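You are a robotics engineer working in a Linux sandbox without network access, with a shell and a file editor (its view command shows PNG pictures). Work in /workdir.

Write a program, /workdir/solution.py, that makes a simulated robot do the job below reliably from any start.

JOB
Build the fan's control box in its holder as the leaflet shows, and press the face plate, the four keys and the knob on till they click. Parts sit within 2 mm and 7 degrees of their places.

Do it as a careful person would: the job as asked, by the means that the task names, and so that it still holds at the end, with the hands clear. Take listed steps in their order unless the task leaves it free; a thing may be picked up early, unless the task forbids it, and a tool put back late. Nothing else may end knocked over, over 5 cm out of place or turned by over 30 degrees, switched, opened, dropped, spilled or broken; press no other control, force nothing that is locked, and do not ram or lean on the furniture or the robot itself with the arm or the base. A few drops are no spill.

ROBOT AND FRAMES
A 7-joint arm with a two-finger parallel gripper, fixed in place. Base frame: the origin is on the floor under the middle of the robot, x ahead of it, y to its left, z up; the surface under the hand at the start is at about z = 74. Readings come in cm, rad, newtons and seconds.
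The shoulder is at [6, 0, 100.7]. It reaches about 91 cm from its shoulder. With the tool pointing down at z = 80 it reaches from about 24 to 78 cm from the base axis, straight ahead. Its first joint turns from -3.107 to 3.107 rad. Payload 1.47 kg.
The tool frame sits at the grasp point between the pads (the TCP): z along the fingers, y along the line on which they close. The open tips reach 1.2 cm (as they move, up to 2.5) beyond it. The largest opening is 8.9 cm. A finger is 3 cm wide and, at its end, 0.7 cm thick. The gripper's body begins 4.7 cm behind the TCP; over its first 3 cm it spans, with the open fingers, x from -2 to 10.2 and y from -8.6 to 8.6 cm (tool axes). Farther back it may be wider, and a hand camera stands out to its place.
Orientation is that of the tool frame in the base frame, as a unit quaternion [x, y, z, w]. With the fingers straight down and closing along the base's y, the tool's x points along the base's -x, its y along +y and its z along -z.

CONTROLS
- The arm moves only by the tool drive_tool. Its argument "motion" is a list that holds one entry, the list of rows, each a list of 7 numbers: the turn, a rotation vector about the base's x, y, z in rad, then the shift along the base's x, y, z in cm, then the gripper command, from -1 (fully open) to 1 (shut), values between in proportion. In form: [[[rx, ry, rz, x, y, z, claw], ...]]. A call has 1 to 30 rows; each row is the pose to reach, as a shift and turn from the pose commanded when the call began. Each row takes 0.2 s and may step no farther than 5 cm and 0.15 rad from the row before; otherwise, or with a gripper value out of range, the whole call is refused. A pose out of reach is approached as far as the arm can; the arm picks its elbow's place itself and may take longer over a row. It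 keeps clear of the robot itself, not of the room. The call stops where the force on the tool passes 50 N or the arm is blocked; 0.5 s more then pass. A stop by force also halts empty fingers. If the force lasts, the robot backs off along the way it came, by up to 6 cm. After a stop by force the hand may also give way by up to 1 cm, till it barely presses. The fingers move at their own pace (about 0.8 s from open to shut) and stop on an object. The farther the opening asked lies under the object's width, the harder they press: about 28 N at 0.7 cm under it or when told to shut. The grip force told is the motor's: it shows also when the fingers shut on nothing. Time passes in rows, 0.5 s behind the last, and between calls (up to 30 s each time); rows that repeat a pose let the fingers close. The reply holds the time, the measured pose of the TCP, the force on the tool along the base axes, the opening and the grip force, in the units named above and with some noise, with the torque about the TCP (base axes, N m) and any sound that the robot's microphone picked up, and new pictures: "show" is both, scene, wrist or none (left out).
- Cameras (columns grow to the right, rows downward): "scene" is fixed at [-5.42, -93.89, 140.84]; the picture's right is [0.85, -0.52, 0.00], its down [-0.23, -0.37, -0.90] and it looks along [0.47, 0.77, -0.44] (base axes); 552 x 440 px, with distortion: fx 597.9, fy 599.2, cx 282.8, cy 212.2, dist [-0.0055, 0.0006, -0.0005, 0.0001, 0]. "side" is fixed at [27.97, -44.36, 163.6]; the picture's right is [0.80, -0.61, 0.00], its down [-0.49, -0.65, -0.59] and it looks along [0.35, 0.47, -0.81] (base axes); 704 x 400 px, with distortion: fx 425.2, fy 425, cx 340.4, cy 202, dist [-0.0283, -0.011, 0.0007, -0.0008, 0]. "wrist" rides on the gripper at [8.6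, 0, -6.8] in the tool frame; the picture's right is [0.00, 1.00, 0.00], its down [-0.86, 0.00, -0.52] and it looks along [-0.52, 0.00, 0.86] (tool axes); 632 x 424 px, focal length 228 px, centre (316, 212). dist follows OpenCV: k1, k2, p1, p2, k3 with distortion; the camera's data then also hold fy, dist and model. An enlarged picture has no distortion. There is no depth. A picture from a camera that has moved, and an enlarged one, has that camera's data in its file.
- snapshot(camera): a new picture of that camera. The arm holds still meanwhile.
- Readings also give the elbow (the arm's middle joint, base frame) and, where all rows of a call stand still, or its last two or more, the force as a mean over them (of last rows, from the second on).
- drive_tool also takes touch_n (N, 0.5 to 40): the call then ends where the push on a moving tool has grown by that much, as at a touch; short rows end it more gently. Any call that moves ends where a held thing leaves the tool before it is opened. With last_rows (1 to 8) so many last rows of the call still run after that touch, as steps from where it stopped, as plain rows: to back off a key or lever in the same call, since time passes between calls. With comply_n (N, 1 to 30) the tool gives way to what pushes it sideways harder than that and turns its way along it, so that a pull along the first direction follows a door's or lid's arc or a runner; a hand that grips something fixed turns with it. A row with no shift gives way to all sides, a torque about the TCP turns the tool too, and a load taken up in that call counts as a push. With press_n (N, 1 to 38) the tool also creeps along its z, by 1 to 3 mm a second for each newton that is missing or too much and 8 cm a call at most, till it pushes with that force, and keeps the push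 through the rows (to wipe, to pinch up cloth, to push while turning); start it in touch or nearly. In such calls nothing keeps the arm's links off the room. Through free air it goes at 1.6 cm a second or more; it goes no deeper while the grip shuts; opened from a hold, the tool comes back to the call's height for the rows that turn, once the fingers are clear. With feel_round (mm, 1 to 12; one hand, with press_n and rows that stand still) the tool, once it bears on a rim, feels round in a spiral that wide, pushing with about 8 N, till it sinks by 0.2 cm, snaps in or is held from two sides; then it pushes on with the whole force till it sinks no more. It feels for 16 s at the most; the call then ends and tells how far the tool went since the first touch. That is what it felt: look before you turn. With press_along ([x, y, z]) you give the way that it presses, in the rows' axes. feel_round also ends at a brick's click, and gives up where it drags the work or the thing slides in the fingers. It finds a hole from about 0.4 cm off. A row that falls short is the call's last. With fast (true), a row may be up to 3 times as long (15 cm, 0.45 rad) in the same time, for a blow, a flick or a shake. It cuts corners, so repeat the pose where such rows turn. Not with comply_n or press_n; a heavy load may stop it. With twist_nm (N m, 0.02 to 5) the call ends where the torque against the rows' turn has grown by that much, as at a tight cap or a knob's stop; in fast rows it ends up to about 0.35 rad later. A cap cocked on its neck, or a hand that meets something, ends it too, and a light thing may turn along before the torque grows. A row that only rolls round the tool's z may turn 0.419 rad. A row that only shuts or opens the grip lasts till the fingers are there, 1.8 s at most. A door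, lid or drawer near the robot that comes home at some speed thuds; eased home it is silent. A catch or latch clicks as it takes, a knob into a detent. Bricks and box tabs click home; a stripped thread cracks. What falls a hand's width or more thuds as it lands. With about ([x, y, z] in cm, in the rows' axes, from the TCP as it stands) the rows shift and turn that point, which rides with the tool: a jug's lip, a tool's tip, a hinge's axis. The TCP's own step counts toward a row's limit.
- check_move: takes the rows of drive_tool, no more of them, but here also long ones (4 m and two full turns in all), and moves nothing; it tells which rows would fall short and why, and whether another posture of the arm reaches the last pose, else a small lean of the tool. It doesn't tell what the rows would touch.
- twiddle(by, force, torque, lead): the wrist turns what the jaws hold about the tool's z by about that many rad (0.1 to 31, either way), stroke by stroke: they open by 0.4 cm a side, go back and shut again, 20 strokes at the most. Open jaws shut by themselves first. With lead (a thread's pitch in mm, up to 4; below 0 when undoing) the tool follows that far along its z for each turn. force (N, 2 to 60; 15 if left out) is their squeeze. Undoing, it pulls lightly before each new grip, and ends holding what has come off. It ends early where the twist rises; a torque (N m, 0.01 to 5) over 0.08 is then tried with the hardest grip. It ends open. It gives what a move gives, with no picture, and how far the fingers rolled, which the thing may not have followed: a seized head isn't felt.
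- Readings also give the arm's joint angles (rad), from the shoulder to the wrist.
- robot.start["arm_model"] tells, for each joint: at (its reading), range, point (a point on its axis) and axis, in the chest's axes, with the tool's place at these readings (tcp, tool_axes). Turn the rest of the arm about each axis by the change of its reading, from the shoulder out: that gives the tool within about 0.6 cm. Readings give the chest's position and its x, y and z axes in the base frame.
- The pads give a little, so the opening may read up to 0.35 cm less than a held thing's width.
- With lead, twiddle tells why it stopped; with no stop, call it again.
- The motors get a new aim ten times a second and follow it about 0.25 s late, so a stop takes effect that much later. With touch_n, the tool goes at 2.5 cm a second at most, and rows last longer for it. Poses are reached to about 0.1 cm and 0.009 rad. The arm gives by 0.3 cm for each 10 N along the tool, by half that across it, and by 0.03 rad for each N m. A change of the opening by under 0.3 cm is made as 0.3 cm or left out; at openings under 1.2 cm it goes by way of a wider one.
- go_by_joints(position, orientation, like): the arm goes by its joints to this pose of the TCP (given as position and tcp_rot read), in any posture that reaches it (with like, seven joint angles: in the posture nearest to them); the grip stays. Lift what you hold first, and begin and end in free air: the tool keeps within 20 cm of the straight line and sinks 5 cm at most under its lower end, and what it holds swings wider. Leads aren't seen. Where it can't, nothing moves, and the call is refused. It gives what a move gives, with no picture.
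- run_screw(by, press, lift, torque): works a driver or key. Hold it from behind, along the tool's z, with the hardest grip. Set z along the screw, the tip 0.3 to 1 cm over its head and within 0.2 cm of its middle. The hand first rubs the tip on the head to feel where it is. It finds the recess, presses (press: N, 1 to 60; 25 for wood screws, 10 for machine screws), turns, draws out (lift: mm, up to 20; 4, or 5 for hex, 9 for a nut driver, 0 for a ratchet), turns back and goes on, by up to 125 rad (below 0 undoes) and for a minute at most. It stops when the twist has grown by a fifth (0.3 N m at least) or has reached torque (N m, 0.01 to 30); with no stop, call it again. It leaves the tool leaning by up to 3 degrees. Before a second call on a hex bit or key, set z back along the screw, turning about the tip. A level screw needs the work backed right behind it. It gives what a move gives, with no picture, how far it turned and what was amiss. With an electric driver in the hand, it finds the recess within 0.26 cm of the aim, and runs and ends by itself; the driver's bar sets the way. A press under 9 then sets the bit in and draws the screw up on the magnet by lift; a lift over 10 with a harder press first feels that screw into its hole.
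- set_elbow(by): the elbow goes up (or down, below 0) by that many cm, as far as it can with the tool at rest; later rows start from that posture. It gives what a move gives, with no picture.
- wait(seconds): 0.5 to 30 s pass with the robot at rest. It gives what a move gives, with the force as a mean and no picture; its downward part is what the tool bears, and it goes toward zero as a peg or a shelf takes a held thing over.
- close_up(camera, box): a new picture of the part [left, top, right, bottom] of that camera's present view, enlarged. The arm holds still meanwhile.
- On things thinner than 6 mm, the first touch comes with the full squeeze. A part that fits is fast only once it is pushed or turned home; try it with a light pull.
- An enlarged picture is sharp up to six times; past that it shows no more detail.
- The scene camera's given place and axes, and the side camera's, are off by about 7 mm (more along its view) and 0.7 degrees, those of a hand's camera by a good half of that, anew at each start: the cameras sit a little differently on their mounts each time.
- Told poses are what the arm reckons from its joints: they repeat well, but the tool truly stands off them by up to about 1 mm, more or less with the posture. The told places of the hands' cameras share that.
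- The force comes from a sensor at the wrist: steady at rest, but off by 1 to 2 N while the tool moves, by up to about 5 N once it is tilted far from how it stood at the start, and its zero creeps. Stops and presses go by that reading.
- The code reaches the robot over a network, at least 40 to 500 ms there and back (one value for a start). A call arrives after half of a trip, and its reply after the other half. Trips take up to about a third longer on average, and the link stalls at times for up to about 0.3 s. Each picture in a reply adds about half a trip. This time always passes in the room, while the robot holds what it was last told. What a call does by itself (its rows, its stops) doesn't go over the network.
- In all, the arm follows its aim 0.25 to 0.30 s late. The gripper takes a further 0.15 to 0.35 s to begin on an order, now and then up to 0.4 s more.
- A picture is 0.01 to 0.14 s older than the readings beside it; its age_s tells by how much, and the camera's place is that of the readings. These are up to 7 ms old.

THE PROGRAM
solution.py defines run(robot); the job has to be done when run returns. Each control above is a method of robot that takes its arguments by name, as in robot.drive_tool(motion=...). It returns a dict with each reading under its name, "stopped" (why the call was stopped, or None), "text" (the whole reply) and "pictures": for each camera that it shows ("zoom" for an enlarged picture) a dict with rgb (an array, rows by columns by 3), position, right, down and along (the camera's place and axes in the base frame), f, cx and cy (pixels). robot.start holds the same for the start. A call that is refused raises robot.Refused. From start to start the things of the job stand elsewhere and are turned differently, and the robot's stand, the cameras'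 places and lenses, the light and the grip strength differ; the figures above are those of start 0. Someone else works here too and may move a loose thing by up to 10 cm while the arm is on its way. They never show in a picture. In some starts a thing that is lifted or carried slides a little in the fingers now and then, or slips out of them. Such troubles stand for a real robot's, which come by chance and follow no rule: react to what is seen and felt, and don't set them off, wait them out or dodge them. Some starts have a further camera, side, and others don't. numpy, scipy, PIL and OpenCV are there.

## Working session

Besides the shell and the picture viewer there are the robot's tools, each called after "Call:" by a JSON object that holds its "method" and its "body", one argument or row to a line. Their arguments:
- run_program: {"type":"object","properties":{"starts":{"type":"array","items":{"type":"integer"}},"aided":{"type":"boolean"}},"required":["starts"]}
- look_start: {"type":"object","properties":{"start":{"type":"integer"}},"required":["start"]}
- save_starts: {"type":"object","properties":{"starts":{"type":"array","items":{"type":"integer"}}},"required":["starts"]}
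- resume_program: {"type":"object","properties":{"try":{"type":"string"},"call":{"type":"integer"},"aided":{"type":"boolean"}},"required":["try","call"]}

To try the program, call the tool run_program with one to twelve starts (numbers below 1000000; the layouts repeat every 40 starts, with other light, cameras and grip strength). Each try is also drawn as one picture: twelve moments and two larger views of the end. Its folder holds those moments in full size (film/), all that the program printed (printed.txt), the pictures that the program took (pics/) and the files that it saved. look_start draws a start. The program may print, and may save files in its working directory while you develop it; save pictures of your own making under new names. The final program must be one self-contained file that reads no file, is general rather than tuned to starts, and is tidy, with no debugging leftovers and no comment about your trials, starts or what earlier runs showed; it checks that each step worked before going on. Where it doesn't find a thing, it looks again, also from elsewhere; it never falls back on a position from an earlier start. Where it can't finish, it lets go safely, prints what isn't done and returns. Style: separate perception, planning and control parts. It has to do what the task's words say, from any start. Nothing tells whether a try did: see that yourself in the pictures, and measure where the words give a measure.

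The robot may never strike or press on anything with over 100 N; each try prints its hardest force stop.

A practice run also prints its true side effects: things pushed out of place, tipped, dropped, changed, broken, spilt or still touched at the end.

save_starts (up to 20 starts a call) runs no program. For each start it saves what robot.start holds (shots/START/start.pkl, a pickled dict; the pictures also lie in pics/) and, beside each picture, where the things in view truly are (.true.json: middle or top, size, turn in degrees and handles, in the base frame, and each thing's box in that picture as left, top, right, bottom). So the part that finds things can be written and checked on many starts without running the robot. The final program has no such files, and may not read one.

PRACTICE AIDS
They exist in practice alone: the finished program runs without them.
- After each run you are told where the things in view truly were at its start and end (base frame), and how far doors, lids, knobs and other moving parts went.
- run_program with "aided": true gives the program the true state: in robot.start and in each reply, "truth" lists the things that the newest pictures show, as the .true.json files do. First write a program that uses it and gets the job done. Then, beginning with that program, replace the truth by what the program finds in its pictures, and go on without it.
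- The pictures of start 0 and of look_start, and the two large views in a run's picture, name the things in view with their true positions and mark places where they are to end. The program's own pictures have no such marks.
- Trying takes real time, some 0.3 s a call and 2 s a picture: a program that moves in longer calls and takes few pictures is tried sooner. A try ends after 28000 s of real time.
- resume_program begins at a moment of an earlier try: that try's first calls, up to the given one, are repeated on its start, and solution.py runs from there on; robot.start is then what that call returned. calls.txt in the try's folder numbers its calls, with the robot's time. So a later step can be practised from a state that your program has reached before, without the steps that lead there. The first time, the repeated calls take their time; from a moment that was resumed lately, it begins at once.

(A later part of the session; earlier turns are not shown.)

```bash
cd /workdir; cat src/10_geometry.py
```

```text
"""Builds the fan control box in its holder, in the order of the leaflet.

The file has five parts: geometry and part models, perception, planning, control, and the job.
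Lengths are in cm, angles in rad, poses are 4 x 4 matrices.  A part's own frame has its origin in
the middle of its underside, z up and x along its length (in the box: towards the timer).
"""
import copy
from contextlib import suppress
from dataclasses import dataclass, replace
from functools import lru_cache
from itertools import islice, product

import cv2
import numpy as np
from scipy.spatial.transform import Rotation

# ======================================================================================
# Geometry and part models
# ======================================================================================

DEG = np.pi / 180
X, Y, UP = np.eye(3)
inv = np.linalg.inv


def shift(x=0.0, y=0.0, z=0.0):
    pose = np.eye(4)
    pose[:3, 3] = x, y, z
    return pose


def turn(x=0.0, y=0.0, z=0.0):
    """The pose of a rotation vector."""
    pose = np.eye(4)
    pose[:3, :3] = cv2.Rodrigues(np.array([x, y, z], float))[0]
    return pose


def place(x, y, z, yaw):
    return shift(x, y, z) @ turn(z=yaw)


def apply(pose, points):
    return np.asarray(points, float) @ pose[:3, :3].T + pose[:3, 3]


def nudged(pose, step, pivot):
    """The pose shifted by step[:3] and turned by step[3:] about a point of its own."""
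    centre = apply(pose, pivot)
    return shift(*(centre + step[:3])) @ turn(*step[3:]) @ shift(*-centre) @ pose


def rotation_of(pose):
    return Rotation.from_matrix(pose[:3, :3]).as_rotvec()


def yaw_of(pose):
    return np.arctan2(pose[1, 0], pose[0, 0])


def tilt_of(pose):
    return np.arccos(np.clip(pose[2, 2], -1, 1))


def unit(vector):
    return vector / np.linalg.norm(vector)


def aligning(start, end):
    """The least turn that takes one unit vector to another."""
    axis = np.cross(start, end)
    size = np.linalg.norm(axis)
    return turn(*(axis / size if size > 1e-9 else X) * np.arctan2(size, start @ end))


def face_of(pose):
    """The direction along one of a thing's own axes that points most nearly up."""
    axis = np.abs(pose[2, :3]).argmax()
    return np.eye(3)[axis] * np.sign(pose[2, axis])


def slant_of(pose):
    """The angle by which a thing is off resting squarely on one of its faces."""
    return np.arccos(min(np.abs(pose[2, :3]).max(), 1))


def wrap(angle, period=2 * np.pi):
    return (angle + period / 2) % period - period / 2


def ramp(value, zero, one):
    return np.clip((value - zero) / (one - zero), 0, 1)


def corners(low, high):
    return np.array([[x, y, z] for x in (low[0], high[0]) for y in (low[1], high[1])
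                     for z in (low[2], high[2])], float)


class Shape:
    """A rigid thing: the edges that a camera sees of it and the convex solids that it fills."""

    def __init__(self):
        self.lines = []       # sharp edges, as pairs of points
        self.cylinders = []   # upright cylinders, whose outline depends on the viewpoint
        self.cushions = []    # boxes with rounded edges, likewise
        self.solids = []      # rows (nx, ny, nz, d): inside is n . p <= d
        self.bounds = []      # (low, high) corners of each solid

    def line(self, start, end):
        self.lines.append((start, end))

    def loop(self, points, trim=0.0):
        points = np.array(points, float)
        for start, end in zip(points, np.roll(points, -1, 0)):
            cut = (end - start) / np.linalg.norm(end - start) * trim
            self.line(start + cut, end - cut)

    def rect(self, x, y, z, length, width, trim=0.0):
        self.loop([(x + i * length / 2, y + j * width / 2, z)
                   for i, j in ((-1, -1), (1, -1), (1, 1), (-1, 1))], trim)

    def circle(self, x, y, z, radius):
        angles = np.linspace(0, 2 * np.pi, 32 if radius > 1 else 16, endpoint=False)
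        radius *= 1 + (np.pi / len(angles)) ** 2 / 3
        self.loop([(x + radius * np.cos(a), y + radius * np.sin(a), z) for a in angles])

    def solid(self, x, y, bottom, top, length, width):
        low = np.array([x - length / 2, y - width / 2, bottom])
        high = np.array([x + length / 2, y + width / 2, top])
        self.solids.append(np.column_stack([np.vstack([np.eye(3), -np.eye(3)]), np.r_[high, -low]]))
        self.bounds.append((low, high))

    def round_solid(self, x, bottom, top, radius):
        sides = [(np.cos(a), np.sin(a), 0, 0.98 * radius + x * np.cos(a)) for a in np.arange(16) * np.pi / 8]
        self.solids.append(np.array(sides + [(0, 0, 1, top), (0, 0, -1, -bottom)]))
        self.bounds.append((np.array([x - radius, -radius, bottom]), np.array([x + radius, radius, top])))

    def walls(self, x, y, bottom, top, length, width, thickness):
        for side in (-1, 1):
            self.solid(x + side * (length - thickness) / 2, y, bottom, top, thickness, width)
            self.solid(x, y + side * (width - thickness) / 2, bottom, top, length, thickness)

    def box(self, x, y, bottom, top, length, width, trim=0.0):
        """A box with sharp edges, or with rounded upright corners if trim is given."""
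        self.rect(x, y, bottom, length, width, trim)
        self.rect(x, y, top, length, width, trim)
        self.solid(x, y, bottom, top, length, width)
        if not trim:
            for corner in corners(*self.bounds[-1])[::2]:
                self.line(corner, corner + (top - bottom) * UP)

    def cushion(self, bottom, top, length, width, radius):
        self.cushions.append((np.array([0, 0, (bottom + top) / 2]),
                              np.array([length, width, top - bottom]) / 2 - radius, radius))
        gap = 0.35 * radius
        self.solid(0, 0, bottom + gap, top - gap, length - 2 * gap, width - 2 * gap)
        self.bounds[-1] = (np.array([-length / 2, -width / 2, bottom]), np.array([length / 2, width / 2, top]))

    def cylinder(self, bottom, top, radius):
        self.circle(0, 0, bottom, radius)
        self.circle(0, 0, top, radius)
        self.cylinders.append((bottom, top, radius))
        self.round_solid(0, bottom, top, radius)

    def done(self):
        self.lines = np.array(self.lines, float).reshape(-1, 2, 3)
        self.low = np.min([low for low, _ in self.bounds], 0)
        self.high = np.max([high for _, high in self.bounds], 0)
        self.size = self.high - self.low
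        self.middle = (self.low + self.high) / 2
        self.corners = self.lines[:, 0] if self.cylinders else corners(self.low, self.high)
        return self

    def edges(self, eye):
        """All edges as seen from eye (in the shape's frame), hidden ones included."""
        outline = []
        for bottom, top, radius in self.cylinders:
            distance = np.hypot(eye[0], eye[1])
            if distance > radius:
                for side in (-1, 1):
                    angle = np.arctan2(eye[1], eye[0]) + side * np.arccos(radius / distance)
                    x, y = radius * np.cos(angle), radius * np.sin(angle)
                    outline.append(((x, y, bottom), (x, y, top)))
        for centre, half, radius in self.cushions:
            for axis in range(3):
                along, first, second = np.roll(np.eye(3), -axis, 0)
                for a, b in ((first, second), (first, -second), (-first, second), (-first, -second)):
                    middle = centre + (a + b) * half
                    if (a @ (eye - middle)) * (b @ (eye - middle)) < 0:
                        out = a * abs(b @ (eye - middle)) + b * abs(a @ (eye - middle))
                        middle = middle + radius * out / np.linalg.norm(out)
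                        outline.append((middle - along * half, middle + along * half))
        return np.concatenate([self.lines, np.array(outline, float).reshape(-1, 2, 3)])

    def hides(self, eye, points):
        """Which of the points lie behind one of the solids, seen from eye."""
        hidden = np.zeros(len(points), bool)
        rays = points - eye
        for faces in self.solids:
            slope = rays @ faces[:, :3].T
            slope[np.abs(slope) < 1e-9] = 1e-9
            reach = (faces[:, 3] - 0.005 - faces[:, :3] @ eye) / slope
            enter = np.where(slope < 0, reach, 0).max(1)
            leave = np.where(slope > 0, reach, 1).min(1)
            hidden |= np.maximum(enter, 0) < np.minimum(leave, 1)
        return hidden

    def bottom(self, pose):
        return apply(pose, self.corners)[:, 2].min()

    def on(self, pose, height):
        """The pose, raised or lowered so that the shape's lowest point is at that height."""
        return shift(z=height - self.bottom(pose)) @ pose

    def laid(self, face, spot, height, yaw=0.0):
        """The pose in which it rests at that height with its middle over the spot and that direction up."""
        return self.on(place(*spot[:2], 0, yaw) @ aligning(face, UP) @ shift(*-self.middle), height)

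    def levelled(self, pose):
        """The pose, tipped about the middle onto its nearest face."""
        tip = rotation_of(aligning(pose[:3, :3] @ face_of(pose), UP))
        return nudged(pose, np.r_[0, 0, 0, tip], self.middle)

    def distance(self, points):
        """Signed distance of the points from the solids (never more than the true one)."""
        nearest = np.full(len(points), np.inf)
        for faces in self.solids:
            beyond = points @ faces[:, :3].T - faces[:, 3]
            gap = beyond.max(1)
            if len(faces) == 6:
                gap = np.where(gap > 0, np.linalg.norm(np.maximum(beyond, 0), axis=1), gap)
            nearest = np.minimum(nearest, gap)
        return nearest

    def skin(self, spacing, depth=0.0):
        """Points all over the solids' surfaces, or that deep under them; larger solids get them farther apart."""
        points = []
        for low, high in self.bounds:
            inset = np.minimum(depth, (high - low) / 2)
            low, high, step = low + inset, high - inset, max(spacing, np.max(high - low) / 14)
            axes = [np.linspace(a, b, int(np.ceil((b - a) / step)) + 1) for a, b in zip(low, high)]
            grid = np.stack(np.meshgrid(*axes), -1).reshape(-1, 3)
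            points.append(grid[(np.isclose(grid, low) | np.isclose(grid, high)).any(1)])
        points = np.concatenate(points)
        return points[self.distance(points) < -depth / 2] if depth else points


# Places in the case's frame.
STEM_X = (0.6, -1.8, -4.2, -6.6)
LAMP_X, TIMER_X = 2.5, 5.8
CONTACT_Y, RAIL_Y = -1.8, 1.75
CASE_FLOOR, CASE_TOP = 0.4, 1.6
HOLDER_FLOOR = 1.0
# Places of the contacts and the rail along their rack, and the depth of its slots.
RACK_CONTACT_X, RACK_RAIL_X, RACK_FLOOR = (-8.5, -5.5, -2.5), 4.8, 0.38


def case_shape():
    shape = Shape()
    shape.rect(0, 0, 0, 17.6, 5.8)
    shape.rect(0, 0, CASE_TOP, 17.6, 5.8)
    shape.rect(0, 0, CASE_TOP, 17.05, 5.25)
    shape.walls(0, 0, 0, CASE_TOP, 17.6, 5.8, 0.275)
    shape.solid(0, 0, 0, CASE_FLOOR, 17.6, 5.8)
    sockets = [(x, 0, 1.6, 1.562, 1.562, 0.248) for x in STEM_X]
    sockets += [(x, CONTACT_Y, 1.3, 1.682, 0.982, 0.207) for x in STEM_X[:3]]
    sockets += [(-3, RAIL_Y, 1.0, 9.27, 0.89, 0.204)]
    for x, y, top, length, width, wall in sockets:
        shape.rect(x, y, top, length, width, 0.15)
        shape.rect(x, y, top, length - 2 * wall + 0.205, width - 2 * wall + 0.205, 0.15)
        shape.rect(x, y, top - 0.142, length - 2 * wall, width - 2 * wall, 0.1)
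        shape.walls(x, y, 0, top - 0.05, length, width, wall - 0.07)
    for x, top, radii in ((LAMP_X, 1.4, (0.718, 0.577)), (TIMER_X, 1.08, (2.533, 2.361))):
        for radius in radii:
            shape.circle(x, 0, top, radius)
        shape.round_solid(x, 0, top - 0.05, radii[0])
    return shape.done()


def holder_shape():
    shape = Shape()
    shape.cushion(0, HOLDER_FLOOR, 21.6, 9.2, 0.15)
    shape.rect(0, 0, 1.78, 19.33, 7.52)
    shape.rect(0, 0, 1.78, 18.01, 6.21)
    shape.rect(0, 0, HOLDER_FLOOR, 19.33, 7.52)
    shape.rect(0, 0, HOLDER_FLOOR, 17.72, 5.92)
    shape.walls(0, 0, HOLDER_FLOOR, 1.55, 19.33, 7.52, 0.8)
    shape.walls(0, 0, 1.55, 1.78, 19.33, 7.52, 0.655)
    for x in (-10.2, 10.2):
        for y in (-3.8, 3.8):
            shape.circle(x, y, 1.02, 0.37)
    return shape.done()


def plate_shape():
    shape = Shape()
    shape.box(0, 0, 0, 1.7, 17.6, 5.8, 0.25)
    for x in STEM_X:
        shape.rect(x, 0, 1.7, 1.146, 1.146)
    shape.circle(LAMP_X, 0, 1.7, 0.51)
    shape.circle(TIMER_X, 0, 1.7, 0.376)
    return shape.done()


def bar_shape():
    shape = Shape()
    shape.box(0, 0, 0, 0.4, 9.2, 2.0, 0.25)
    for x in STEM_X:
        shape.rect(x + 3, 0, 0.4, 1.24, 1.16)
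    return shape.done()


def timer_shape():
    shape = Shape()
    shape.cylinder(0, 2.2, 2.2)
    shape.circle(0, 0, 1.92, 2.2)
    shape.circle(0, 0, 2.3, 2.115)
    shape.cylinder(2.3, 4.0, 0.3)
    shape.circle(0, 0, 4.1, 0.215)
    return shape.done()


def lamp_shape():
    shape = Shape()
    shape.cylinder(0, 3.15, 0.45)
    shape.circle(0, 0, 2.03, 0.45)
    shape.circle(0, 0, 3.4, 0.21)
    shape.solid(0, 0, 3.15, 3.4, 0.3, 0.3)
    return shape.done()


def knob_shape():
    shape = Shape()
    shape.cylinder(0, 1.3, 1.545)
    shape.circle(0, 0, 1.5, 1.355)
    shape.circle(0, 0, 0, 0.45)
    shape.solid(0, 0, 1.3, 1.5, 1.9, 1.9)
    return shape.done()


def key_shape():
    shape = Shape()
    shape.box(0, 0, 0, 0.9, 1.93, 1.98)
    shape.cushion(0.85, 1.48, 2.0, 2.6, 0.18)
    return shape.done()


def plain_shape(length, width, height, radius, bottom=0.0):
    shape = Shape()
    shape.cushion(bottom, height, length, width, radius)
    return shape.done()


def leaflet_shape():
    """The board leans back from its lower edge, which is the x axis; its foot lies behind it."""
    shape = Shape()
    shape.solid(0, 7, 0, 26.5, 43, 14)
    shape.solids[0] = np.vstack([shape.solids[0], (0, -np.cos(27 * DEG), np.sin(27 * DEG), 0)])
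    return shape.done()


SHAPES = {
    'case': case_shape(), 'plate': plate_shape(), 'bar': bar_shape(), 'timer': timer_shape(),
    'lamp': lamp_shape(), 'knob': knob_shape(), 'key': key_shape(),
    'stem': plain_shape(0.98, 0.98, 4.01, 0.1),
    'contact': plain_shape(1.19, 0.51, 2.31, 0.08),
    'rail': plain_shape(8.78, 0.39, 2.3, 0.07),
    'holder': holder_shape(), 'leaflet': leaflet_shape(),
    'contact rack': plain_shape(20.0, 2.6, 1.1, 0.05),
    'spare rack': plain_shape(18.0, 3.0, 1.6, 0.05),
    'block': plain_shape(8.0, 1.1, 0.87, 0.05),
}
# What shows of the parts that stand in the rack.
RACKED = {'contact': plain_shape(1.19, 0.51, 2.31, 0.08, 0.72), 'rail': plain_shape(8.78, 0.39, 2.3, 0.07, 0.72)}
# The turn about its z after which a part looks and fits the same (0: any turn).
SYMMETRY = {'case': 2 * np.pi, 'plate': 2 * np.pi, 'stem': np.pi / 2, 'timer': 0, 'lamp': 0, 'knob': 0}

# The parts that are the same upside down.
REVERSIBLE = ('stem', 'bar')
# The directions of its own, besides z, that a part may have up after a fall.
TUMBLES = {'case': [-UP], 'stem': [Y], 'contact': [Y, X], 'rail': [Y], 'timer': [Y], 'lamp': [Y],
           'plate': [-UP], 'key': [-UP, Y, X], 'knob': [-UP, Y]}

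TOOL_DOWN = turn(y=np.pi)
CAMERA_IN_TOOL = shift(8.64, 0, -6.74) @ turn(y=-np.arcsin(0.5168)) @ turn(z=np.pi / 2)
WIDEST = 8.89


def tip_reach(gap):
    """How far the finger tips stand beyond the TCP; they swing forward as they close."""
    return np.interp(gap, (0, 1.3, 2.2, 3.6, 4.4, 5.3, 6.2, 7.08, 8.0, 8.89),
                     (2.46, 2.5, 2.5, 2.44, 2.36, 2.22, 2.05, 1.82, 1.54, 1.21))


@lru_cache(maxsize=64)
def hand_shape(gap):
    """Fingers, links, body and camera in the tool frame."""
    shape = Shape()
    tip = tip_reach(gap)
    for side in (-1, 1):
        shape.solid(0, side * (gap / 2 + 0.1), tip - 4.2, tip - 0.1, 2.96, 0.2)
        shape.solid(0, side * (gap / 2 + 0.45), tip - 4.2, tip, 3.2, 0.5)
        shape.solid(0, side * (gap / 2 + 1.05), tip - 4.2, tip - 0.85, 1.7, 0.72)
        shape.solid(0, side * (gap / 2 + 1.05), -4.7, tip - 3.9, 3.0, 1.7)
        shape.solid(0, side * (gap / 2 + 2.6), -6.5, tip - 5.0, 1.8, 1.6)
        shape.solid(0, side * (gap / 2 + 4.3), -7.5, tip - 6.2, 1.6, 1.8)
    shape.fingers = list(shape.bounds)
    shape.solid(0, 0, -9, -4.7, 5.4, 10.2)
    shape.solid(0, 0, -17, -9, 7.4, 10.2)
    shape.solid(-4.5, 0, -12.8, -8.4, 2.4, 3.6)
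    shape.solid(0, 0, -32, -17, 10, 10)
    shape.done()
    camera = Shape()
    camera.solid(9.2, 0, -10.6, -6.8, 3.8, 4.2)
    camera.solid(5.5, 0, -13, -9, 4.0, 2.0)
    shape.body = np.concatenate([shape.skin(0.25), camera.skin(0.7)])
    return shape


def finger_edges(gap):
    """The edges of the fingers that the wrist camera always sees."""
    shape = Shape()
    tip = tip_reach(gap)
    for side in (-1, 1):
        pad, back = side * gap / 2, side * (gap / 2 + 0.7)
        shape.line((1.375, pad + side * 0.2, tip), (1.375, back, tip))
        shape.line((1.59, back, tip - 0.5), (1.59, back, tip - 3.6))
        shape.line((1.2, pad, tip - 0.13), (-1.2, pad, tip - 0.13))
        shape.line((-1.46, pad, tip - 0.5), (-1.46, pad, tip - 3.0))
    shape.bounds.append((np.array([-1.6, -gap / 2, 0]), np.array([1.6, gap / 2, tip])))
    return shape.done()


@dataclass(eq=False)
class Thing:
    """Something on the table, and what is known about it."""
    kind: str
    tint: str
    pose: np.ndarray = None
    exact: bool = False       # the pose comes from a close look, not just from the survey
    racked: bool = False
    built_in: bool = False

    @property
    def shape(self):
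        return SHAPES[self.kind]

    @property
    def visible(self):
        return RACKED[self.kind] if self.racked else self.shape

    @property
    def name(self):
        return f'{self.tint} key' if self.kind == 'key' else self.kind

    @property
    def symmetry(self):
        return SYMMETRY.get(self.kind, np.pi)

    @property
    def centre(self):
        return apply(self.pose, self.shape.middle)

    @property
    def corners(self):
        return apply(self.pose, self.shape.corners)

    @property
    def radius(self):
        return np.linalg.norm(self.shape.size) / 2

    def right_way_up(self, pose):
        """The pose, turned over if the part is upside down and the same either way."""
        if self.kind in REVERSIBLE and pose[2, 2] < -0.7:
            return nudged(pose, np.r_[0, 0, 0, np.pi * pose[:3, 0]], self.shape.middle)
        return pose
```

```bash
cd /workdir; cat src/20_fitting.py src/30_survey.py
```

```text
# ======================================================================================
# Perception: pictures, and fitting the models to their edges
# ======================================================================================

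class View:
    """A picture of the wrist camera.  mount is how the camera sits off its told place."""

    def __init__(self, picture, tool, gap, mount):
        self.rgb = np.asarray(picture['rgb'])
        self.f = picture['f']
        self.centre = np.array([picture['cx'], picture['cy']])
        self.size = np.array(self.rgb.shape[1::-1])
        self.told = shift(*picture['position'])
        axes = np.column_stack([picture['right'], picture['down'], picture['along']])
        self.told[:3, :3] = Rotation.from_matrix(axes).as_matrix()
        self.tool, self.gap = tool, gap
        self.hand = hand_shape(round(gap, 1))
        self.mount = mount
        self.cache = {}

    @property
    def camera(self):
        return self.told @ self.mount

    def in_hand(self):
        """The same picture, with the tool frame as its world."""
        view = copy.copy(self)
        view.told, view.tool = inv(self.tool) @ self.told, np.eye(4)
        return view

    def pixels(self, points):
        """Where points given in the camera's frame show."""
        return self.centre + self.f * points[..., :2] / np.maximum(points[..., 2:], 0.5)

    def project(self, points):
        return self.pixels(apply(inv(self.camera), points))

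    def pixel_size(self, point):
        return max(apply(inv(self.camera), point)[2], 8.0) / self.f

    def gradients(self, blur):
        if blur not in self.cache:
            tone = cv2.GaussianBlur(np.sqrt(self.rgb.astype(np.float32) + 4), (0, 0), blur)
            gain = blur / 8
            self.cache[blur] = cv2.Sobel(tone, -1, 1, 0, scale=gain), cv2.Sobel(tone, -1, 0, 1, scale=gain)
        return self.cache[blur]

    def edge_maps(self, scale):
        """For eight directions, how clearly each pixel of the shrunk picture lies on such an edge."""
        if ('maps', scale) not in self.cache:
            small = cv2.resize(np.sqrt(self.rgb.astype(np.float32) + 4), None, fx=1 / scale, fy=1 / scale,
                               interpolation=cv2.INTER_AREA)
            small = cv2.GaussianBlur(small, (0, 0), 0.8)
            gx, gy = cv2.Sobel(small, -1, 1, 0, scale=1 / 8), cv2.Sobel(small, -1, 0, 1, scale=1 / 8)
            across = [np.linalg.norm(gx * np.float32(np.cos(a)) + gy * np.float32(np.sin(a)), axis=2)
                      for a in np.arange(8) * np.pi / 8]
            maps = [np.maximum(across[k] - across[(k + 4) % 8], 0) for k in range(8)]
            self.cache['maps', scale] = np.array([m / (m + 0.25) for m in maps])
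        return self.cache['maps', scale]


def visible_edges(view, shape, pose, others=(), spacing=5.0):
    """Points along the shape's visible edges: in its frame, in the picture, their edges' normals and numbers."""
    to_camera = inv(view.camera) @ pose
    eye = inv(to_camera)[:3, 3]
    edges = shape.edges(eye)
    ends = view.pixels(apply(to_camera, edges))
    run = ends[:, 1] - ends[:, 0]
    length = np.linalg.norm(run, axis=1) + 1e-9
    total = np.cumsum(np.minimum(length, 1500))
    marks = np.arange(spacing / 2, total[-1], spacing)
    which = np.searchsorted(total, marks)
    part = ((total[which] - marks) / np.minimum(length, 1500)[which])[:, None]
    points = edges[which, 0] * part + edges[which, 1] * (1 - part)
    normals = run[which][:, ::-1] * (-1, 1) / length[which, None]
    spots = view.pixels(apply(to_camera, points))
    keep = np.flatnonzero(((spots > 4) & (spots < view.size - 5)).all(1))
    keep = keep[~shape.hides(eye, points[keep])]
    if shape is not view.hand:
        others = [(view.hand, view.tool), *others]
    for other, where in others:
        to_other = inv(where) @ pose
        keep = keep[~other.hides(apply(to_other, eye), apply(to_other, points[keep]))]
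    return points[keep], spots[keep], normals[keep], which[keep]


def balanced(normals):
    """Shares for edge points that give the few across a long thing a say against the many along it."""
    bins = np.round(np.arctan2(normals[:, 1], normals[:, 0]) / (np.pi / 8)).astype(int) % 8
    counts = np.bincount(bins, minlength=8)
    shares = (counts + (np.roll(counts, 1) + np.roll(counts, -1)) / 2 + 3)[bins] ** -0.6
    return bins, shares / shares.sum()


@dataclass
class Matches:
    """Model points of one view, with the picture's edges found next to them."""
    view: View
    points: np.ndarray
    spots: np.ndarray
    normals: np.ndarray
    weights: np.ndarray
    shares: np.ndarray      # of all model points, found or not
    clarity: np.ndarray
    tried: int

    def misses(self, to_camera):
        return ((self.view.pixels(apply(to_camera, self.points)) - self.spots) * self.normals).sum(1)


def match_edges(view, shape, pose, others, radius):
    """Looks across each visible model edge, radius pixels either way, for the picture's edge."""
    points, spots, normals, edges = visible_edges(view, shape, pose, others)
    if len(points) == 0:
        return Matches(view, points, spots, normals, *np.zeros((3, 0)), 0)
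    steps = np.arange(-radius - 1, radius + 2)
    grid = (spots[:, None] + steps[:, None] * normals[:, None]).astype(np.float32)
    gx, gy = (cv2.remap(g, grid, None, cv2.INTER_LINEAR) for g in view.gradients(1.1))
    nx, ny = normals[:, 0, None, None], normals[:, 1, None, None]
    across = np.linalg.norm(gx * nx + gy * ny, axis=2)
    along = np.linalg.norm(gx * ny - gy * nx, axis=2)[:, 1:-1]
    here = across[:, 1:-1]
    peaks = (here >= across[:, :-2]) & (here > across[:, 2:]) & (here > 0.07) & (here > 1.5 * along)
    merit = peaks * np.sqrt(here) * np.exp(-2 * (steps[1:-1] / (radius + 1)) ** 2)
    rows, best = np.arange(len(points)), merit.argmax(1)
    left, top, right = (across[rows, best + k] for k in range(3))
    offset = steps[best + 1] + 0.5 * (left - right) / np.minimum(left - 2 * top + right, -1e-9)
    found = merit[rows, best] > 0
    # The points of an edge share their errors, so each edge counts as about one measurement.
    noise = 0.4 + 0.012 / view.pixel_size(apply(pose, shape.middle))
    clarity = np.minimum(top / 0.3, 1)
    weights = clarity * min(1.5 * len(set(edges)), 30) / len(points) / noise ** 2
    return Matches(view, points[found], (spots + offset[:, None] * normals)[found], normals[found],
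                   weights[found], balanced(normals)[1][found], clarity[found], len(points))


def solve(misses, weights, start, sigma, tolerance):
    """Robust least squares for misses(x), with x expected within sigma of zero."""
    base = misses(start)
    slopes = np.column_stack([(misses(start + 1e-5 * axis) - base) / 1e-5 for axis in np.eye(len(start))])
    prior = 1 / np.square(sigma)
    step = np.zeros(len(start))
    for round_ in range(7):
        width = tolerance * (2 if round_ < 2 else 1)
        trust = weights / (1 + ((base + slopes @ step) / width) ** 2) ** 2
        step = -np.linalg.solve(slopes.T @ (slopes * trust[:, None]) + np.diag(prior),
                                slopes.T @ (trust * base) + prior * start)
    return start + step


@dataclass
class Fit:
    pose: np.ndarray
    support: float      # the share of the model's edges that the pictures confirm, in the worst view
    strength: float     # the same over all views, with faint edges counting less


def assess(shape, pose, views, others=()):
    shares, strengths = [], []
    for view in views:
        allowed = 1.0 + 0.02 / view.pixel_size(apply(pose, shape.middle))
        found = match_edges(view, shape, pose, others, int(allowed) + 2)
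        if found.tried >= 12:
            close = np.abs(found.misses(inv(view.camera) @ pose)) < allowed
            shares.append(found.shares[close].sum())
            strengths.append((found.shares * found.clarity)[close].sum())
    return Fit(pose, min(shares, default=0.0), np.mean(strengths or [0.0]))


def refine(shape, pose, views, sigma, others=(), reach=0.15, expected=None):
    """Fits the pose to the edges within reach (cm) of it; sigma is its spread about the expected pose."""
    expected = pose if expected is None else expected
    state = np.r_[apply(pose, shape.middle) - apply(expected, shape.middle), rotation_of(pose @ inv(expected))]
    for share in (1, 0.7, 0.5, 0.3, 0.2, 0.15):
        radii = [int(np.clip(share * reach / view.pixel_size(apply(pose, shape.middle)), 3, 30)) for view in views]
        found = [match_edges(view, shape, pose, others, radius) for view, radius in zip(views, radii)]
        if sum(len(m.points) for m in found) < 8:
            break
        to_cameras = [inv(view.camera) for view in views]

        def misses(x):
            moved = nudged(expected, x, shape.middle)
            return np.concatenate([m.misses(to_camera @ moved) for m, to_camera in zip(found, to_cameras)])

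        tolerance = np.concatenate([np.full(len(m.points), 0.4 * radius) for m, radius in zip(found, radii)])
        state = solve(misses, np.concatenate([m.weights for m in found]), state, sigma, tolerance)
        pose = nudged(expected, state, shape.middle)
    return assess(shape, pose, views, others)


def scan(shape, poses, views, span, others=(), step=0.07, axes=(0, 1)):
    """Slides each pose over a square of +-span along two axes; gives the best of each, best first."""
    line = np.arange(-round(span / step), round(span / step) + 1) * step
    moves = np.stack(np.meshgrid(line, line), -1).reshape(-1, 2)
    directions = np.eye(3)[list(axes)]
    scales = [max(1, int(round(step / view.pixel_size(apply(poses[0], shape.middle))))) for view in views]
    ranked = []
    for pose in poses:
        total, count = np.zeros(len(moves)), 0
        for view, scale in zip(views, scales):
            points, spots, normals, _ = visible_edges(view, shape, pose, others, 3.0 * scale)
            if len(points) < 8:
                continue
            thin = slice(None, None, max(1, len(points) // 120))
            world, spots, normals = apply(pose, points[thin]), spots[thin], normals[thin]
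            slopes = np.stack([(view.project(world + 0.1 * d) - spots) / 0.1 for d in directions], 1)
            maps = view.edge_maps(scale)
            at = ((spots[:, None] + 0.5 + moves @ slopes) / scale).astype(np.int32)
            bins, shares = balanced(normals)
            total += shares @ maps[bins[:, None], np.clip(at[..., 1], 0, maps.shape[1] - 1),
                                   np.clip(at[..., 0], 0, maps.shape[2] - 1)]
            count += 1
        best = total.argmax()
        ranked.append((total[best] / max(count, 1), shift(*(moves[best] @ directions)) @ pose))
    ranked.sort(key=lambda entry: -entry[0])
    return [pose for _, pose in ranked]


# How far a pose may be off what is expected: shifts along x, y, z, then turns about them.
FLAT = np.array([1, 1, 0.003, 0.0005, 0.0005, 0.3])         # it rests squarely at a known height
LEVEL = np.array([1, 1, 0.04, 0.001, 0.001, 0.3])           # the same, allowing for the arm's own error
FREE = np.array([1, 1, 0.3, 0.1, 0.1, 0.3])                 # it may lean on something
UNCALIBRATED = np.array([1, 1, 1, 0.015, 0.015, 0.3])       # the camera's own place is still unknown
GRIPPED = np.array([0.08, 0.04, 0.003, 0.002, 0.002, 0.005])  # in the tool frame: just grasped
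SLID = np.array([0.15, 0.03, 0.15, 0.003, 0.04, 0.005])      # in the tool frame: it may have slid


def calibrate(holder_views, holder_poses, hand_views):
    """The camera's mount and the holder's fit that agree best with all views of holder and fingers."""
    holder = SHAPES['holder']
    start = place(*holder_poses[0][:3, 3], yaw_of(holder_poses[0]))
    sigma = np.array([0.4, 0.4, 1.0, 0.008, 0.008, 0.008, 2, 2, 2, 0.001, 0.001, 0.1])

    def unpack(x):
        return shift(*x[:3]) @ turn(*x[3:6]), nudged(start, x[6:], holder.middle)

    def adjust(state, on_holder, on_hand, tolerances):
        def misses(x):
            mount, pose = unpack(x)
            return np.concatenate([m.misses(inv(m.view.told @ mount) @ pose) for m in on_holder]
                                  + [m.misses(inv(m.view.told @ mount)) for m in on_hand])

        for tolerance in tolerances:
            state = solve(misses, np.concatenate([m.weights for m in on_holder + on_hand]), state, sigma, tolerance)
        for view in holder_views + hand_views:
            view.mount = unpack(state)[0]
        return state

    def fingers(view):
        view = view.in_hand()
        view.hand = finger_edges(view.gap)
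        rough = scan(view.hand, [shift(z=z) for z in np.arange(-3, 4) * 0.1], [view], 0.5, step=0.04)[0]
        options = []
        for gap in view.gap + np.arange(-4, 5) * 0.04:
            view.hand = finger_edges(gap)
            options.append((refine(view.hand, rough, [view], UNCALIBRATED, reach=0.08), view.hand))
        fit, view.hand = max(options, key=lambda option: option[0].strength)
        return match_edges(view, view.hand, fit.pose, (), 2)

    on_holder = [match_edges(view, holder, pose, (), 3) for view, pose in zip(holder_views, holder_poses)]
    state = adjust(np.zeros(12), on_holder, [], (60, 20, 6, 2))
    on_hand = [fingers(view) for view in hand_views]
    state = adjust(state, on_holder, on_hand, (20, 6, 2))
    for _ in range(2):
        state = adjust(state, [match_edges(view, holder, unpack(state)[1], (), 3) for view in holder_views],
                       on_hand, (1.5,))
    mount, pose = unpack(state)
    return mount, assess(holder, pose, holder_views)
# ======================================================================================
# Perception: finding the things on the table by their colour and size
# ======================================================================================

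def chroma(rgb):
    """Per pixel: red and blue against green (as logarithms), and the brightness."""
    smooth = cv2.GaussianBlur(rgb.astype(np.float32), (0, 0), 0.8) + 3
    logs = np.log(smooth)
    return logs[..., 0] - logs[..., 1], logs[..., 2] - logs[..., 1], smooth.max(2)


def table_colour(views):
    """The chroma of the green table top, which serves as the white balance."""
    red, blue, bright = np.concatenate([np.reshape(chroma(view.rgb[::3, ::3]), (3, -1)) for view in views], 1)
    green = (red < -0.06) & (blue < -0.05) & (blue > -0.45) & (bright > 50)
    return np.median(red[green]), np.median(blue[green])


def tints(view, table):
    """For each material, how much each pixel looks like it (0 to 1)."""
    red, blue, bright = chroma(view.rgb)
    red, blue = red - table[0], blue - table[1]

    def near(r, b, inner, outer):
        return ramp(np.hypot(red - r, blue - b), outer, inner)

    green = near(0, 0, 0.08, 0.15)
    lit = bright[green > 0.9]
    level = np.percentile(lit, 60) if len(lit) > 2000 else 125.0
    backdrop = cv2.resize(np.where(green > 0.5, bright, np.minimum(bright, level)), None, fx=0.25, fy=0.25)
    backdrop = cv2.resize(cv2.medianBlur(backdrop.clip(0, 255).astype(np.uint8), 15), tuple(view.size))
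    grey = near(0.18, 0.16, 0.09, 0.15)
    black = np.maximum(ramp(bright / np.maximum(backdrop, 0.4 * level), 0.7, 0.5),
                       grey * ramp(bright / level, 0.85, 0.65)) * near(0.1, 0.1, 0.25, 0.35)
    light = ramp(bright / level, 0.3, 0.5)
    return {
        'table': green * (1 - black),
        'black': black,
        'metal': np.maximum(grey, black),
        'steel': grey * light,
        'white': near(0.19, 0.15, 0.1, 0.16) * ramp(bright / np.maximum(backdrop, 1), 0.9, 1.25),
        'cream': near(0.24, 0.03, 0.08, 0.14) * light,
        'paper': near(0.22, 0.08, 0.12, 0.18) * light,
        'grey': near(0.1, 0.24, 0.07, 0.14) * light,
        'wood': near(0.4, -0.17, 0.12, 0.2),
        'rack': ramp(red, 0.15, 0.25) * ramp(blue, -0.02, -0.1),
        'red': ramp(red, 0.45, 0.7) * ramp(blue, -0.2, -0.05),
        'orange': ramp(red, 0.45, 0.6) * ramp(blue, -0.15, -0.3),
        'yellow': ramp(blue, -0.25, -0.4) * ramp(red, 0.55, 0.42),
        'blue': ramp(blue - red, 0.3, 0.5) * ramp(blue, 0.25, 0.4),
    }


def cover(mask, view, points):
    """Clears the mask where the convex hull of the points shows."""
    local = apply(inv(view.camera), points)
    if (local[:, 2] > 0.5).sum() >= 3:
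        spots = np.clip(view.pixels(local[local[:, 2] > 0.5]), -5000, 5000)
        cv2.fillConvexPoly(mask, cv2.convexHull(spots.astype(np.int32)), 0)


class Survey:
    """Maps of the table from above, merged from several views, and the search for things in them."""

    CELL = 0.25
    XS, YS = np.arange(16, 104, CELL), np.arange(-64, 76, CELL)

    def __init__(self, views, table, table_z, leaflet=None):
        self.views, self.table_z = views, table_z
        self.weights = [self.open_part(view, leaflet) * self.steepness(view) for view in views]
        self.tints = [{tint: (255 * weight * share).astype(np.uint8) for tint, share in tints(view, table).items()}
                      for view, weight in zip(views, self.weights)]
        self.grid = np.stack(np.meshgrid(self.XS, self.YS, [0.0], indexing='ij'), -1)[:, :, 0]
        self.layers = {}
        self.top = self.table_top()
        self.free = self.top.copy()
        if leaflet is not None:
            self.claim(SHAPES['leaflet'], leaflet, 0.8)

    @staticmethod
    def steepness(view):
        """How much each pixel counts: the more, the more nearly it looks straight down."""
        spots = np.stack(np.meshgrid(*(np.arange(n) for n in view.size)), -1)
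        rays = np.dstack([(spots - view.centre) / view.f, np.ones(spots.shape[:2])]) @ view.camera[:3, :3].T
        return ((np.minimum(rays[..., 2], 0) ** 2 / (rays ** 2).sum(-1)) ** 2).astype(np.float32)

    @staticmethod
    def open_part(view, leaflet):
        mask = np.ones(view.rgb.shape[:2], np.float32)
        for low, high in view.hand.fingers:
            cover(mask, view, apply(view.tool, corners(low - 0.25, high + 0.25)))
        cover(mask, view, apply(view.tool, corners((-2, -9, -5.5), (2.2, 9, -4.0))))
        if leaflet is not None:
            face = [(x, 0.51 * z, z) for x in (-21.8, 21.8) for z in np.linspace(0, 26.5, 12)]
            cover(mask, view, apply(leaflet, face + [(x, 16, 0) for x in (-21.8, 21.8)]))
        return mask

    def spread(self, pictures, height):
        """The sum of one picture for each view, as they fall on the map at that height."""
        cells = np.array([[0, self.CELL, self.XS[0]], [self.CELL, 0, self.YS[0]], [0, 0, self.table_z + height], [0, 0, 1]])
        total = 0
        for view, picture in zip(self.views, pictures):
            lens = np.array([[view.f, 0, view.centre[0], 0], [0, view.f, view.centre[1], 0], [0, 0, 1, 0]])
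            total += cv2.warpPerspective(picture.astype(np.float32), lens @ inv(view.camera) @ cells,
                                         (len(self.YS), len(self.XS)), flags=cv2.INTER_LINEAR | cv2.WARP_INVERSE_MAP)
        return total

    def layer(self, tint, height):
        if (tint, height) not in self.layers:
            self.layers[tint, height] = (self.spread([maps[tint] for maps in self.tints], height) / 255
                                         / (self.spread(self.weights, height) + 0.01))
        return self.layers[tint, height]

    def table_top(self):
        """The cells that lie well inside the green table top."""
        green = (cv2.GaussianBlur(self.layer('table', 0), (0, 0), 0.5 / self.CELL) > 0.6).astype(np.uint8)
        green = cv2.morphologyEx(green, cv2.MORPH_OPEN, np.ones((9, 9), np.uint8))
        outlines = cv2.findContours(green, cv2.RETR_EXTERNAL, cv2.CHAIN_APPROX_SIMPLE)[0]
        large = [outline for outline in outlines if cv2.contourArea(outline) * self.CELL ** 2 > 150]
        top = np.zeros(green.shape, np.float32)
        if large:
            cv2.fillConvexPoly(top, cv2.convexHull(np.concatenate(large)), 1)
        return cv2.erode(top, np.ones((11, 11), np.uint8))

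    def mean_over(self, layer, length, width, yaw, band=None):
        """The layer's mean over a rectangle (a disc if yaw is None), or over a band round it."""
        half = int((np.hypot(length, width) / 2 + (band[1] if band else 0) * 1.5) / self.CELL) + 1
        x, y = np.mgrid[-half:half + 1, -half:half + 1] * self.CELL
        if yaw is None:
            beyond = np.hypot(x, y) - length / 2
        else:
            c, s = np.cos(yaw), np.sin(yaw)
            beyond = np.maximum(np.abs(x * c + y * s) - length / 2, np.abs(y * c - x * s) - width / 2)
        kernel = (beyond > band[0]) & (beyond <= band[1]) if band else ramp(beyond, self.CELL / 2, -self.CELL / 2)
        return cv2.filter2D(layer, -1, (kernel / kernel.sum()).astype(np.float32))

    def peaks(self, scores, yaws, count, least, apart=(1.5, 1.5)):
        """The best places in score maps, one map for each yaw: a list of (score, pose)."""
        best, which = np.max(scores, 0) * self.free, np.argmax(scores, 0)
        found = []
        while len(found) < count and best.max() > least:
            i, j = np.unravel_index(best.argmax(), best.shape)
            pose = place(self.XS[i], self.YS[j], self.table_z, yaws[which[i, j]] or 0.0)
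            found.append((best[i, j], pose))
            best[(np.abs(apply(inv(pose), self.grid)[..., :2]) < apart).all(-1)] = 0
        return found

    def patches(self, tint, height, length, width=None, count=3, least=0.25):
        """Places of a rectangle (a disc without width) of one tint that ends where it should."""
        layer = self.layer(tint, height)
        yaws = [None] if width is None else list(np.arange(0, 180, 5 if length > 5 else 15) * DEG)
        width = width or length
        scores = [self.mean_over(layer, length, width, yaw) - self.mean_over(layer, length, width, yaw, (0.4, 1.1))
                  for yaw in yaws]
        return self.peaks(scores, yaws, count, least, (max(length, 1.5), max(width, 1.5)))

    def posts(self, count):
        """Places of upright stems: black all the way up, and thin."""
        layers = [self.layer('black', height) for height in (1.3, 2.2, 3.2)]
        inside = np.mean([self.mean_over(layer, 0.7, 0.7, None) for layer in layers], 0)
        around = np.mean([self.mean_over(layer, 1.0, 1.0, None, (0.5, 1.1)) for layer in layers], 0)
        return self.peaks([inside - around], [None], count, 0.25)

    def leaflet(self):
        """The leaflet's pose, from its lower edge: paper behind it, none in front of it or beside it."""
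        paper = self.layer('paper', 0)
        yaws = list(np.arange(-135, -44, 1.5) * DEG)
        scores = []
        for yaw in yaws:
            strip = self.mean_over(paper, 42, 2, yaw)
            behind = np.array([-np.sin(yaw), np.cos(yaw)]) / self.CELL
            front, back = (cv2.warpAffine(strip, np.float32([[1, 0, k * behind[1]], [0, 1, k * behind[0]]]),
                                          strip.shape[::-1]) for k in (1.2, -1.2))
            scores.append(back - front)
        found = self.peaks(scores, yaws, 1, 0.35)
        return found[0][1] if found else None

    def footprint(self, shape, pose, margin):
        local = apply(inv(pose), self.grid + apply(pose, shape.middle)[2] * UP)
        return ((local > shape.low - margin) & (local < shape.high + margin)).all(-1)

    @classmethod
    def cells(cls, points):
        """The map's indices for points."""
        return tuple(np.clip(np.searchsorted(axis, points[:, k]), 0, len(axis) - 1)
                     for k, axis in enumerate((cls.XS, cls.YS)))

    def claim(self, shape, pose, margin=0.3):
        """Rules out a thing's footprint for the searches that follow."""
        self.free[self.footprint(shape, pose, margin)] = 0

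    def candidates(self, thing):
        """Likely poses of a thing that stands the right way up, best first."""
        length, width, height = thing.shape.size
        if thing.kind == 'stem':
            found = self.posts(7)
        elif thing.kind == 'lamp':
            found = self.patches('orange', 2.8, 0.8, least=0.15)
        elif thing.kind == 'key':
            found = self.patches(thing.tint, 1.3, 2.2)
        elif thing.symmetry == 0:
            found = self.patches('metal', 2.2 if thing.kind == 'timer' else 1.3, length)
        else:
            found = self.patches(thing.tint, 0.6 if height < 1 else 1.3, length, width, least=0.2)
        return [pose for _, pose in found]

    def fallen(self, thing, near):
        """Likely poses of a thing that may lie on any face, best and nearest to a point first."""
        found = []
        for face in [UP, *TUMBLES.get(thing.kind, [])]:
            sizes = np.ptp(apply(thing.shape.laid(face, (0, 0), 0), thing.shape.corners), axis=0)
            length, width = (1.2, 0.9) if thing.kind == 'lamp' else sorted(sizes[:2], reverse=True)
            tint = 'metal' if thing.kind == 'knob' else thing.tint
            for score, pose in self.patches(tint, round(0.75 * sizes[2], 1), length, max(width, 0.7), 4, 0.12):
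                yaw = yaw_of(pose) + (sizes[1] > sizes[0]) * np.pi / 2
                merit = score - 0.01 * np.linalg.norm((pose[:3, 3] - near)[:2])
                found.append((merit, thing.shape.laid(face, pose[:3, 3], self.table_z, yaw)))
        poses = []
        for _, pose in sorted(found, key=lambda entry: -entry[0]):
            if all(np.linalg.norm(apply(pose, thing.shape.middle)[:2] - apply(other, thing.shape.middle)[:2]) > 1.2
                   for other in poses):
                poses.append(pose)
        return poses[:4]
```

```bash
cd /workdir; cat src/35_recognising.py src/50_control.py
```

```text
# ======================================================================================
# Perception: close looks
# ======================================================================================

def silhouette(view, shape, pose):
    """A mask of the pixels that show the shape, without those of the hand."""
    outside = np.ones(view.rgb.shape[:2], np.float32)
    for low, high in shape.bounds:
        inset = 0.05
        cover(outside, view, apply(pose, corners(low + inset, high - inset)))
    return (outside == 0) & (Survey.open_part(view, None) > 0)


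def colour_fits(thing, pose, view, table):
    """Whether the picture shows the thing's colour where the pose puts it."""
    inside = silhouette(view, thing.shape, pose)
    if not inside.any():
        return False
    maps = tints(view, table)
    if thing.kind == 'key':
        # Glare washes out a key's top, but its rim keeps the colour.
        shares = {tint: maps[tint][inside].mean() for tint in ('red', 'yellow', 'blue')}
        shares['white'] = min(0.08, 0.5 * maps['white'][inside].mean())
        return max(shares, key=shares.get) == thing.tint and shares[thing.tint] > 0.05
    return maps['table'][inside].mean() < 0.45


def turned_guesses(thing, guess):
    """The poses to try for a thing that the survey has placed roughly."""
    period = thing.symmetry if abs(guess[2, 2]) > 0.7 else 2 * np.pi
    if period == 0:
        yaws = [0.0]
    elif thing.shape.size[0] < 5:
        yaws = np.arange(0, period, 7.5 * DEG)
    else:
        yaws = np.add.outer(np.arange(0, period - 0.1, np.pi), np.arange(-4, 5) * 1.5 * DEG).ravel()
    return [nudged(guess, yaw * np.eye(6)[5], thing.shape.middle) for yaw in yaws]


def leaning_guesses(shape, pose, heights):
    """A level pose, tipped in all directions and set on each of the heights."""
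    first, second = (axis for axis in range(3) if abs(pose[2, axis]) < 0.5)
    tips = [pose[:3, axis] * min(0.9 / shape.size[other], 15 * DEG) for axis, other in ((first, second), (second, first))]
    return [shape.on(nudged(pose, np.r_[0, 0, 0, i * tips[0] + j * tips[1]], shape.middle), height)
            for i, j, height in product(range(-3, 4), range(-3, 4), heights) if abs(i) + abs(j) <= 4]


def recognise(thing, guesses, view, others, span):
    """The best level fit of the thing to one picture, from guesses that are good to within span."""
    poses = scan(thing.shape, guesses, [view], span, others)[:4]
    return max((refine(thing.shape, pose, [view], FLAT, others, 0.2) for pose in poses), key=lambda fit: fit.strength)


def recognise_leaning(thing, level, views, others, heights):
    """Fits to two pictures of a thing that may lean or lie on others, from a rough level pose."""
    shape = thing.shape
    ray = apply(level, shape.middle) - views[0].camera[:3, 3]
    guesses = [shift(*(ray[:2] / ray[2] * (apply(pose, shape.middle) - apply(level, shape.middle))[2])) @ pose
               for pose in leaning_guesses(shape, level, heights)]
    poses = scan(shape, guesses, views, 0.45 + 0.03 * shape.size[0], others)[:5]
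    return [refine(shape, refine(shape, pose, views, FREE, others, 0.3).pose, views, FREE, others) for pose in poses]


def sight_holder(view, guess):
    """The holder's pose in a picture whose camera may be off its told place by a centimetre or so."""
    holder = SHAPES['holder']
    ray = guess[:3, 3] - view.camera[:3, 3]

    def guesses(pose, depths, yaws):
        return [shift(*(ray / ray[2] * depth)) @ pose @ turn(z=yaw * DEG) for depth, yaw in product(depths, yaws)]

    rough = scan(holder, guesses(guess, np.arange(-2, 2.1, 0.5), np.arange(-4, 4.1, 2)), [view], 2.6, step=0.2)[0]
    fits = []
    for pose in scan(holder, guesses(rough, np.arange(-1.5, 1.6, 0.25), (-1, 0, 1)), [view], 0.9, step=0.09)[:6]:
        for reach in (0.3, 0.15):
            fit = refine(holder, pose, [view], UNCALIBRATED, reach=reach)
            pose = fit.pose
        fits.append(fit)
    return max(fits, key=lambda fit: fit.strength)


def resting(pose, shape, heights):
    """The pose without its slant, on the nearest of the heights."""
    level = shape.levelled(pose)
    return shape.on(level, min(heights, key=lambda height: abs(height - shape.bottom(level))))


def pinpoint(thing, views, others, heights):
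    """The exact pose from views that differ by a shift of the hand: at rest on one of the heights, or leaning."""
    shape = thing.visible
    ray = thing.centre - views[0].camera[:3, 3]
    start = scan(shape, [shift(*(ray / ray[2] * dz)) @ thing.pose for dz in np.arange(-5, 6) * 0.04],
                 views[1:], 0, others, 0.03)[0]
    loose = refine(shape, start, views, FREE, others, 0.15)
    level, rest = shape.levelled(loose.pose), resting(loose.pose, thing.shape, heights)
    flat = refine(shape, level, views, LEVEL, others, 0.1, rest)
    leaning = slant_of(loose.pose) > 1.5 * DEG or abs(level[2, 3] - rest[2, 3]) > 0.25
    return loose if leaning and loose.strength > flat.strength + 0.05 else flat


def squared_up(thing, found, planned):
    """A grasped thing's pose in the tool frame, given that the fingers centre it and turn it flush."""
    middle = thing.shape.middle
    x, _, z = apply(found, middle) - apply(planned, middle)
    return nudged(planned, np.array([x, 0, z, 0, rotation_of(found @ inv(planned))[1], 0]), middle)


def follow_slide(shape, hold, view):
    """The fit of a held thing in the tool frame, wherever between the pads it may have slid."""
    view = view.in_hand()
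    kept = refine(shape, hold, [view], SLID, (), 0.1)
    step = min(3 * DEG, 0.15 / shape.size.max())
    pitched = [nudged(hold, pitch * np.eye(6)[4], shape.middle) for pitch in np.arange(-8, 9) * step]
    slid = refine(shape, scan(shape, pitched, [view], 0.9, (), 0.05, (0, 2))[0], [view], SLID, (), 0.1)
    return slid if slid.strength > kept.strength + 0.1 else kept


def sits_at(thing, view, others, slack):
    """Whether the picture shows the thing at its pose, or up to slack above that."""
    poses = [shift(z=height) @ thing.pose for height in np.arange(0, slack + 0.1, 0.1)]
    rough = scan(thing.shape, poses, [view], 0.2, others, 0.04)[0]
    return refine(thing.shape, rough, [view], LEVEL, others, 0.1).support > 0.4


class Eyes:
    """Takes the wrist camera's pictures."""

    def __init__(self, robot, arm):
        self.robot, self.arm = robot, arm
        self.mount = np.eye(4)
        self.frame = self.view(robot.start, 'wrist').in_hand()

    def view(self, reply, name):
        self.arm.listen(reply)
        return View(reply['pictures'][name], self.arm.pose, self.arm.gap, self.mount)

    def wide(self):
        return self.view(self.robot.snapshot(camera='wrist'), 'wrist')

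    def zoom(self, points, margin=0.5):
        """An enlarged picture that holds the points and margin (cm) round them."""
        local = apply(inv(self.arm.pose @ self.frame.told @ self.mount), points)
        spots, size = self.frame.pixels(local), self.frame.size
        border = margin * self.frame.f / max(local[:, 2].min(), 5)
        low, high = np.clip(spots.min(0) - border, 0, size), np.clip(spots.max(0) + border, 0, size)
        half = size / 2 * np.clip(((high - low) / size).max(), 1 / 6, 0.9)
        middle = np.clip((low + high) / 2, half, size - half)
        box = [int(round(value)) for value in (*(middle - half), *(middle + half))]
        return self.view(self.robot.close_up(camera='wrist', box=box), 'zoom')


# ======================================================================================
# Control
# ======================================================================================

class Slipped(Setback):
    """What was held has left the fingers."""


class FellShort(Setback):
    """The arm's posture didn't let it reach a pose."""


class Arm:
    """Drives the tool and keeps its latest readings."""

    def __init__(self, robot):
        self.robot = robot
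        self.reply = robot.start
        self.aim = self.pose    # the commanded pose, from which rows count
        self.claw = self.claw_for(self.gap)
        self.held = None        # the opening on what is held
        self.snaps = 0          # how many have been heard

    @staticmethod
    def claw_for(gap):
        return float(np.clip(1 - 2 * gap / WIDEST, -1, 1))

    @property
    def pose(self):
        pose = shift(*self.reply['position'])
        pose[:3, :3] = Rotation.from_quat(self.reply['tcp_rot']).as_matrix()
        return pose

    @property
    def gap(self):
        return max(self.reply['finger_gap'], 0.0)

    @property
    def wound(self):
        """Whether the upper arm or the forearm has rolled far round."""
        joints = self.reply['joint angles']
        return abs(joints[2]) > 1.0 or abs(joints[4]) > 1.7

    def listen(self, reply):
        self.snaps += any(line.startswith('heard') and 'snap' in line for line in reply['text'].splitlines())

    def take(self, reply):
        self.reply = reply
        self.aim = self.pose
        self.listen(reply)
        if self.held and self.gap < 0.5 * self.held:
            self.held = None
            raise Slipped('it slipped out of the fingers')

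    def drive(self, poses, **options):
        """One call through the poses.  Tells whether it ran to its end."""
        rows = [[*rotation_of(pose @ inv(self.aim)), *(pose[:3, 3] - self.aim[:3, 3]), self.claw] for pose in poses]
        self.take(self.robot.drive_tool(motion=[np.array(rows).tolist()], **options))
        if self.reply['stopped']:
            return False
        miss = inv(self.pose) @ poses[-1]
        if 'out of reach' in self.reply['text'] and np.linalg.norm([*miss[:3, 3], *10 * rotation_of(miss)]) > 0.2:
            raise FellShort('the arm could not reach')
        if np.linalg.norm(self.reply['force']) > 4 and np.linalg.norm(miss[:3, 3]) > 0.1:
            self.aim = poses[-1]     # the arm is bent by a push
        return True

    def move(self, *goals, step=3.8, **options):
        """Goes through the goals in straight lines.  Tells whether nothing stopped it."""
        poses = [pose for start, goal in zip((self.aim, *goals), goals) for pose in between(start, goal, step)]
        poses += [goals[-1]] * 2     # the arm settles meanwhile
        return all(self.drive(poses[first:first + 28], **options) for first in range(0, len(poses), 28))

    def unwind(self, pose):
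        """Goes by the joints to a pose in free air, with the elbow up and the wrist straight."""
        self.take(self.robot.go_by_joints(position=pose[:3, 3].tolist(),
                                          orientation=Rotation.from_matrix(pose[:3, :3]).as_quat().tolist(),
                                          like=[float(bearing(pose[:3, 3])), -0.2, 0.0, 2.1, 0.0, 1.2, 0.0]))

    def rise(self, height, step=1.5):
        return self.move(shift(z=height) @ self.pose, step=step)

    def feel_to(self, goal, force, step=0.3):
        """Goes towards the goal till it touches something.  Tells whether it did."""
        return not self.move(goal, step=step, touch_n=force)

    def open_to(self, gap):
        self.claw, self.held = self.claw_for(gap), None
        self.drive([self.aim])

    def shut(self):
        self.open_to(0.0)
```

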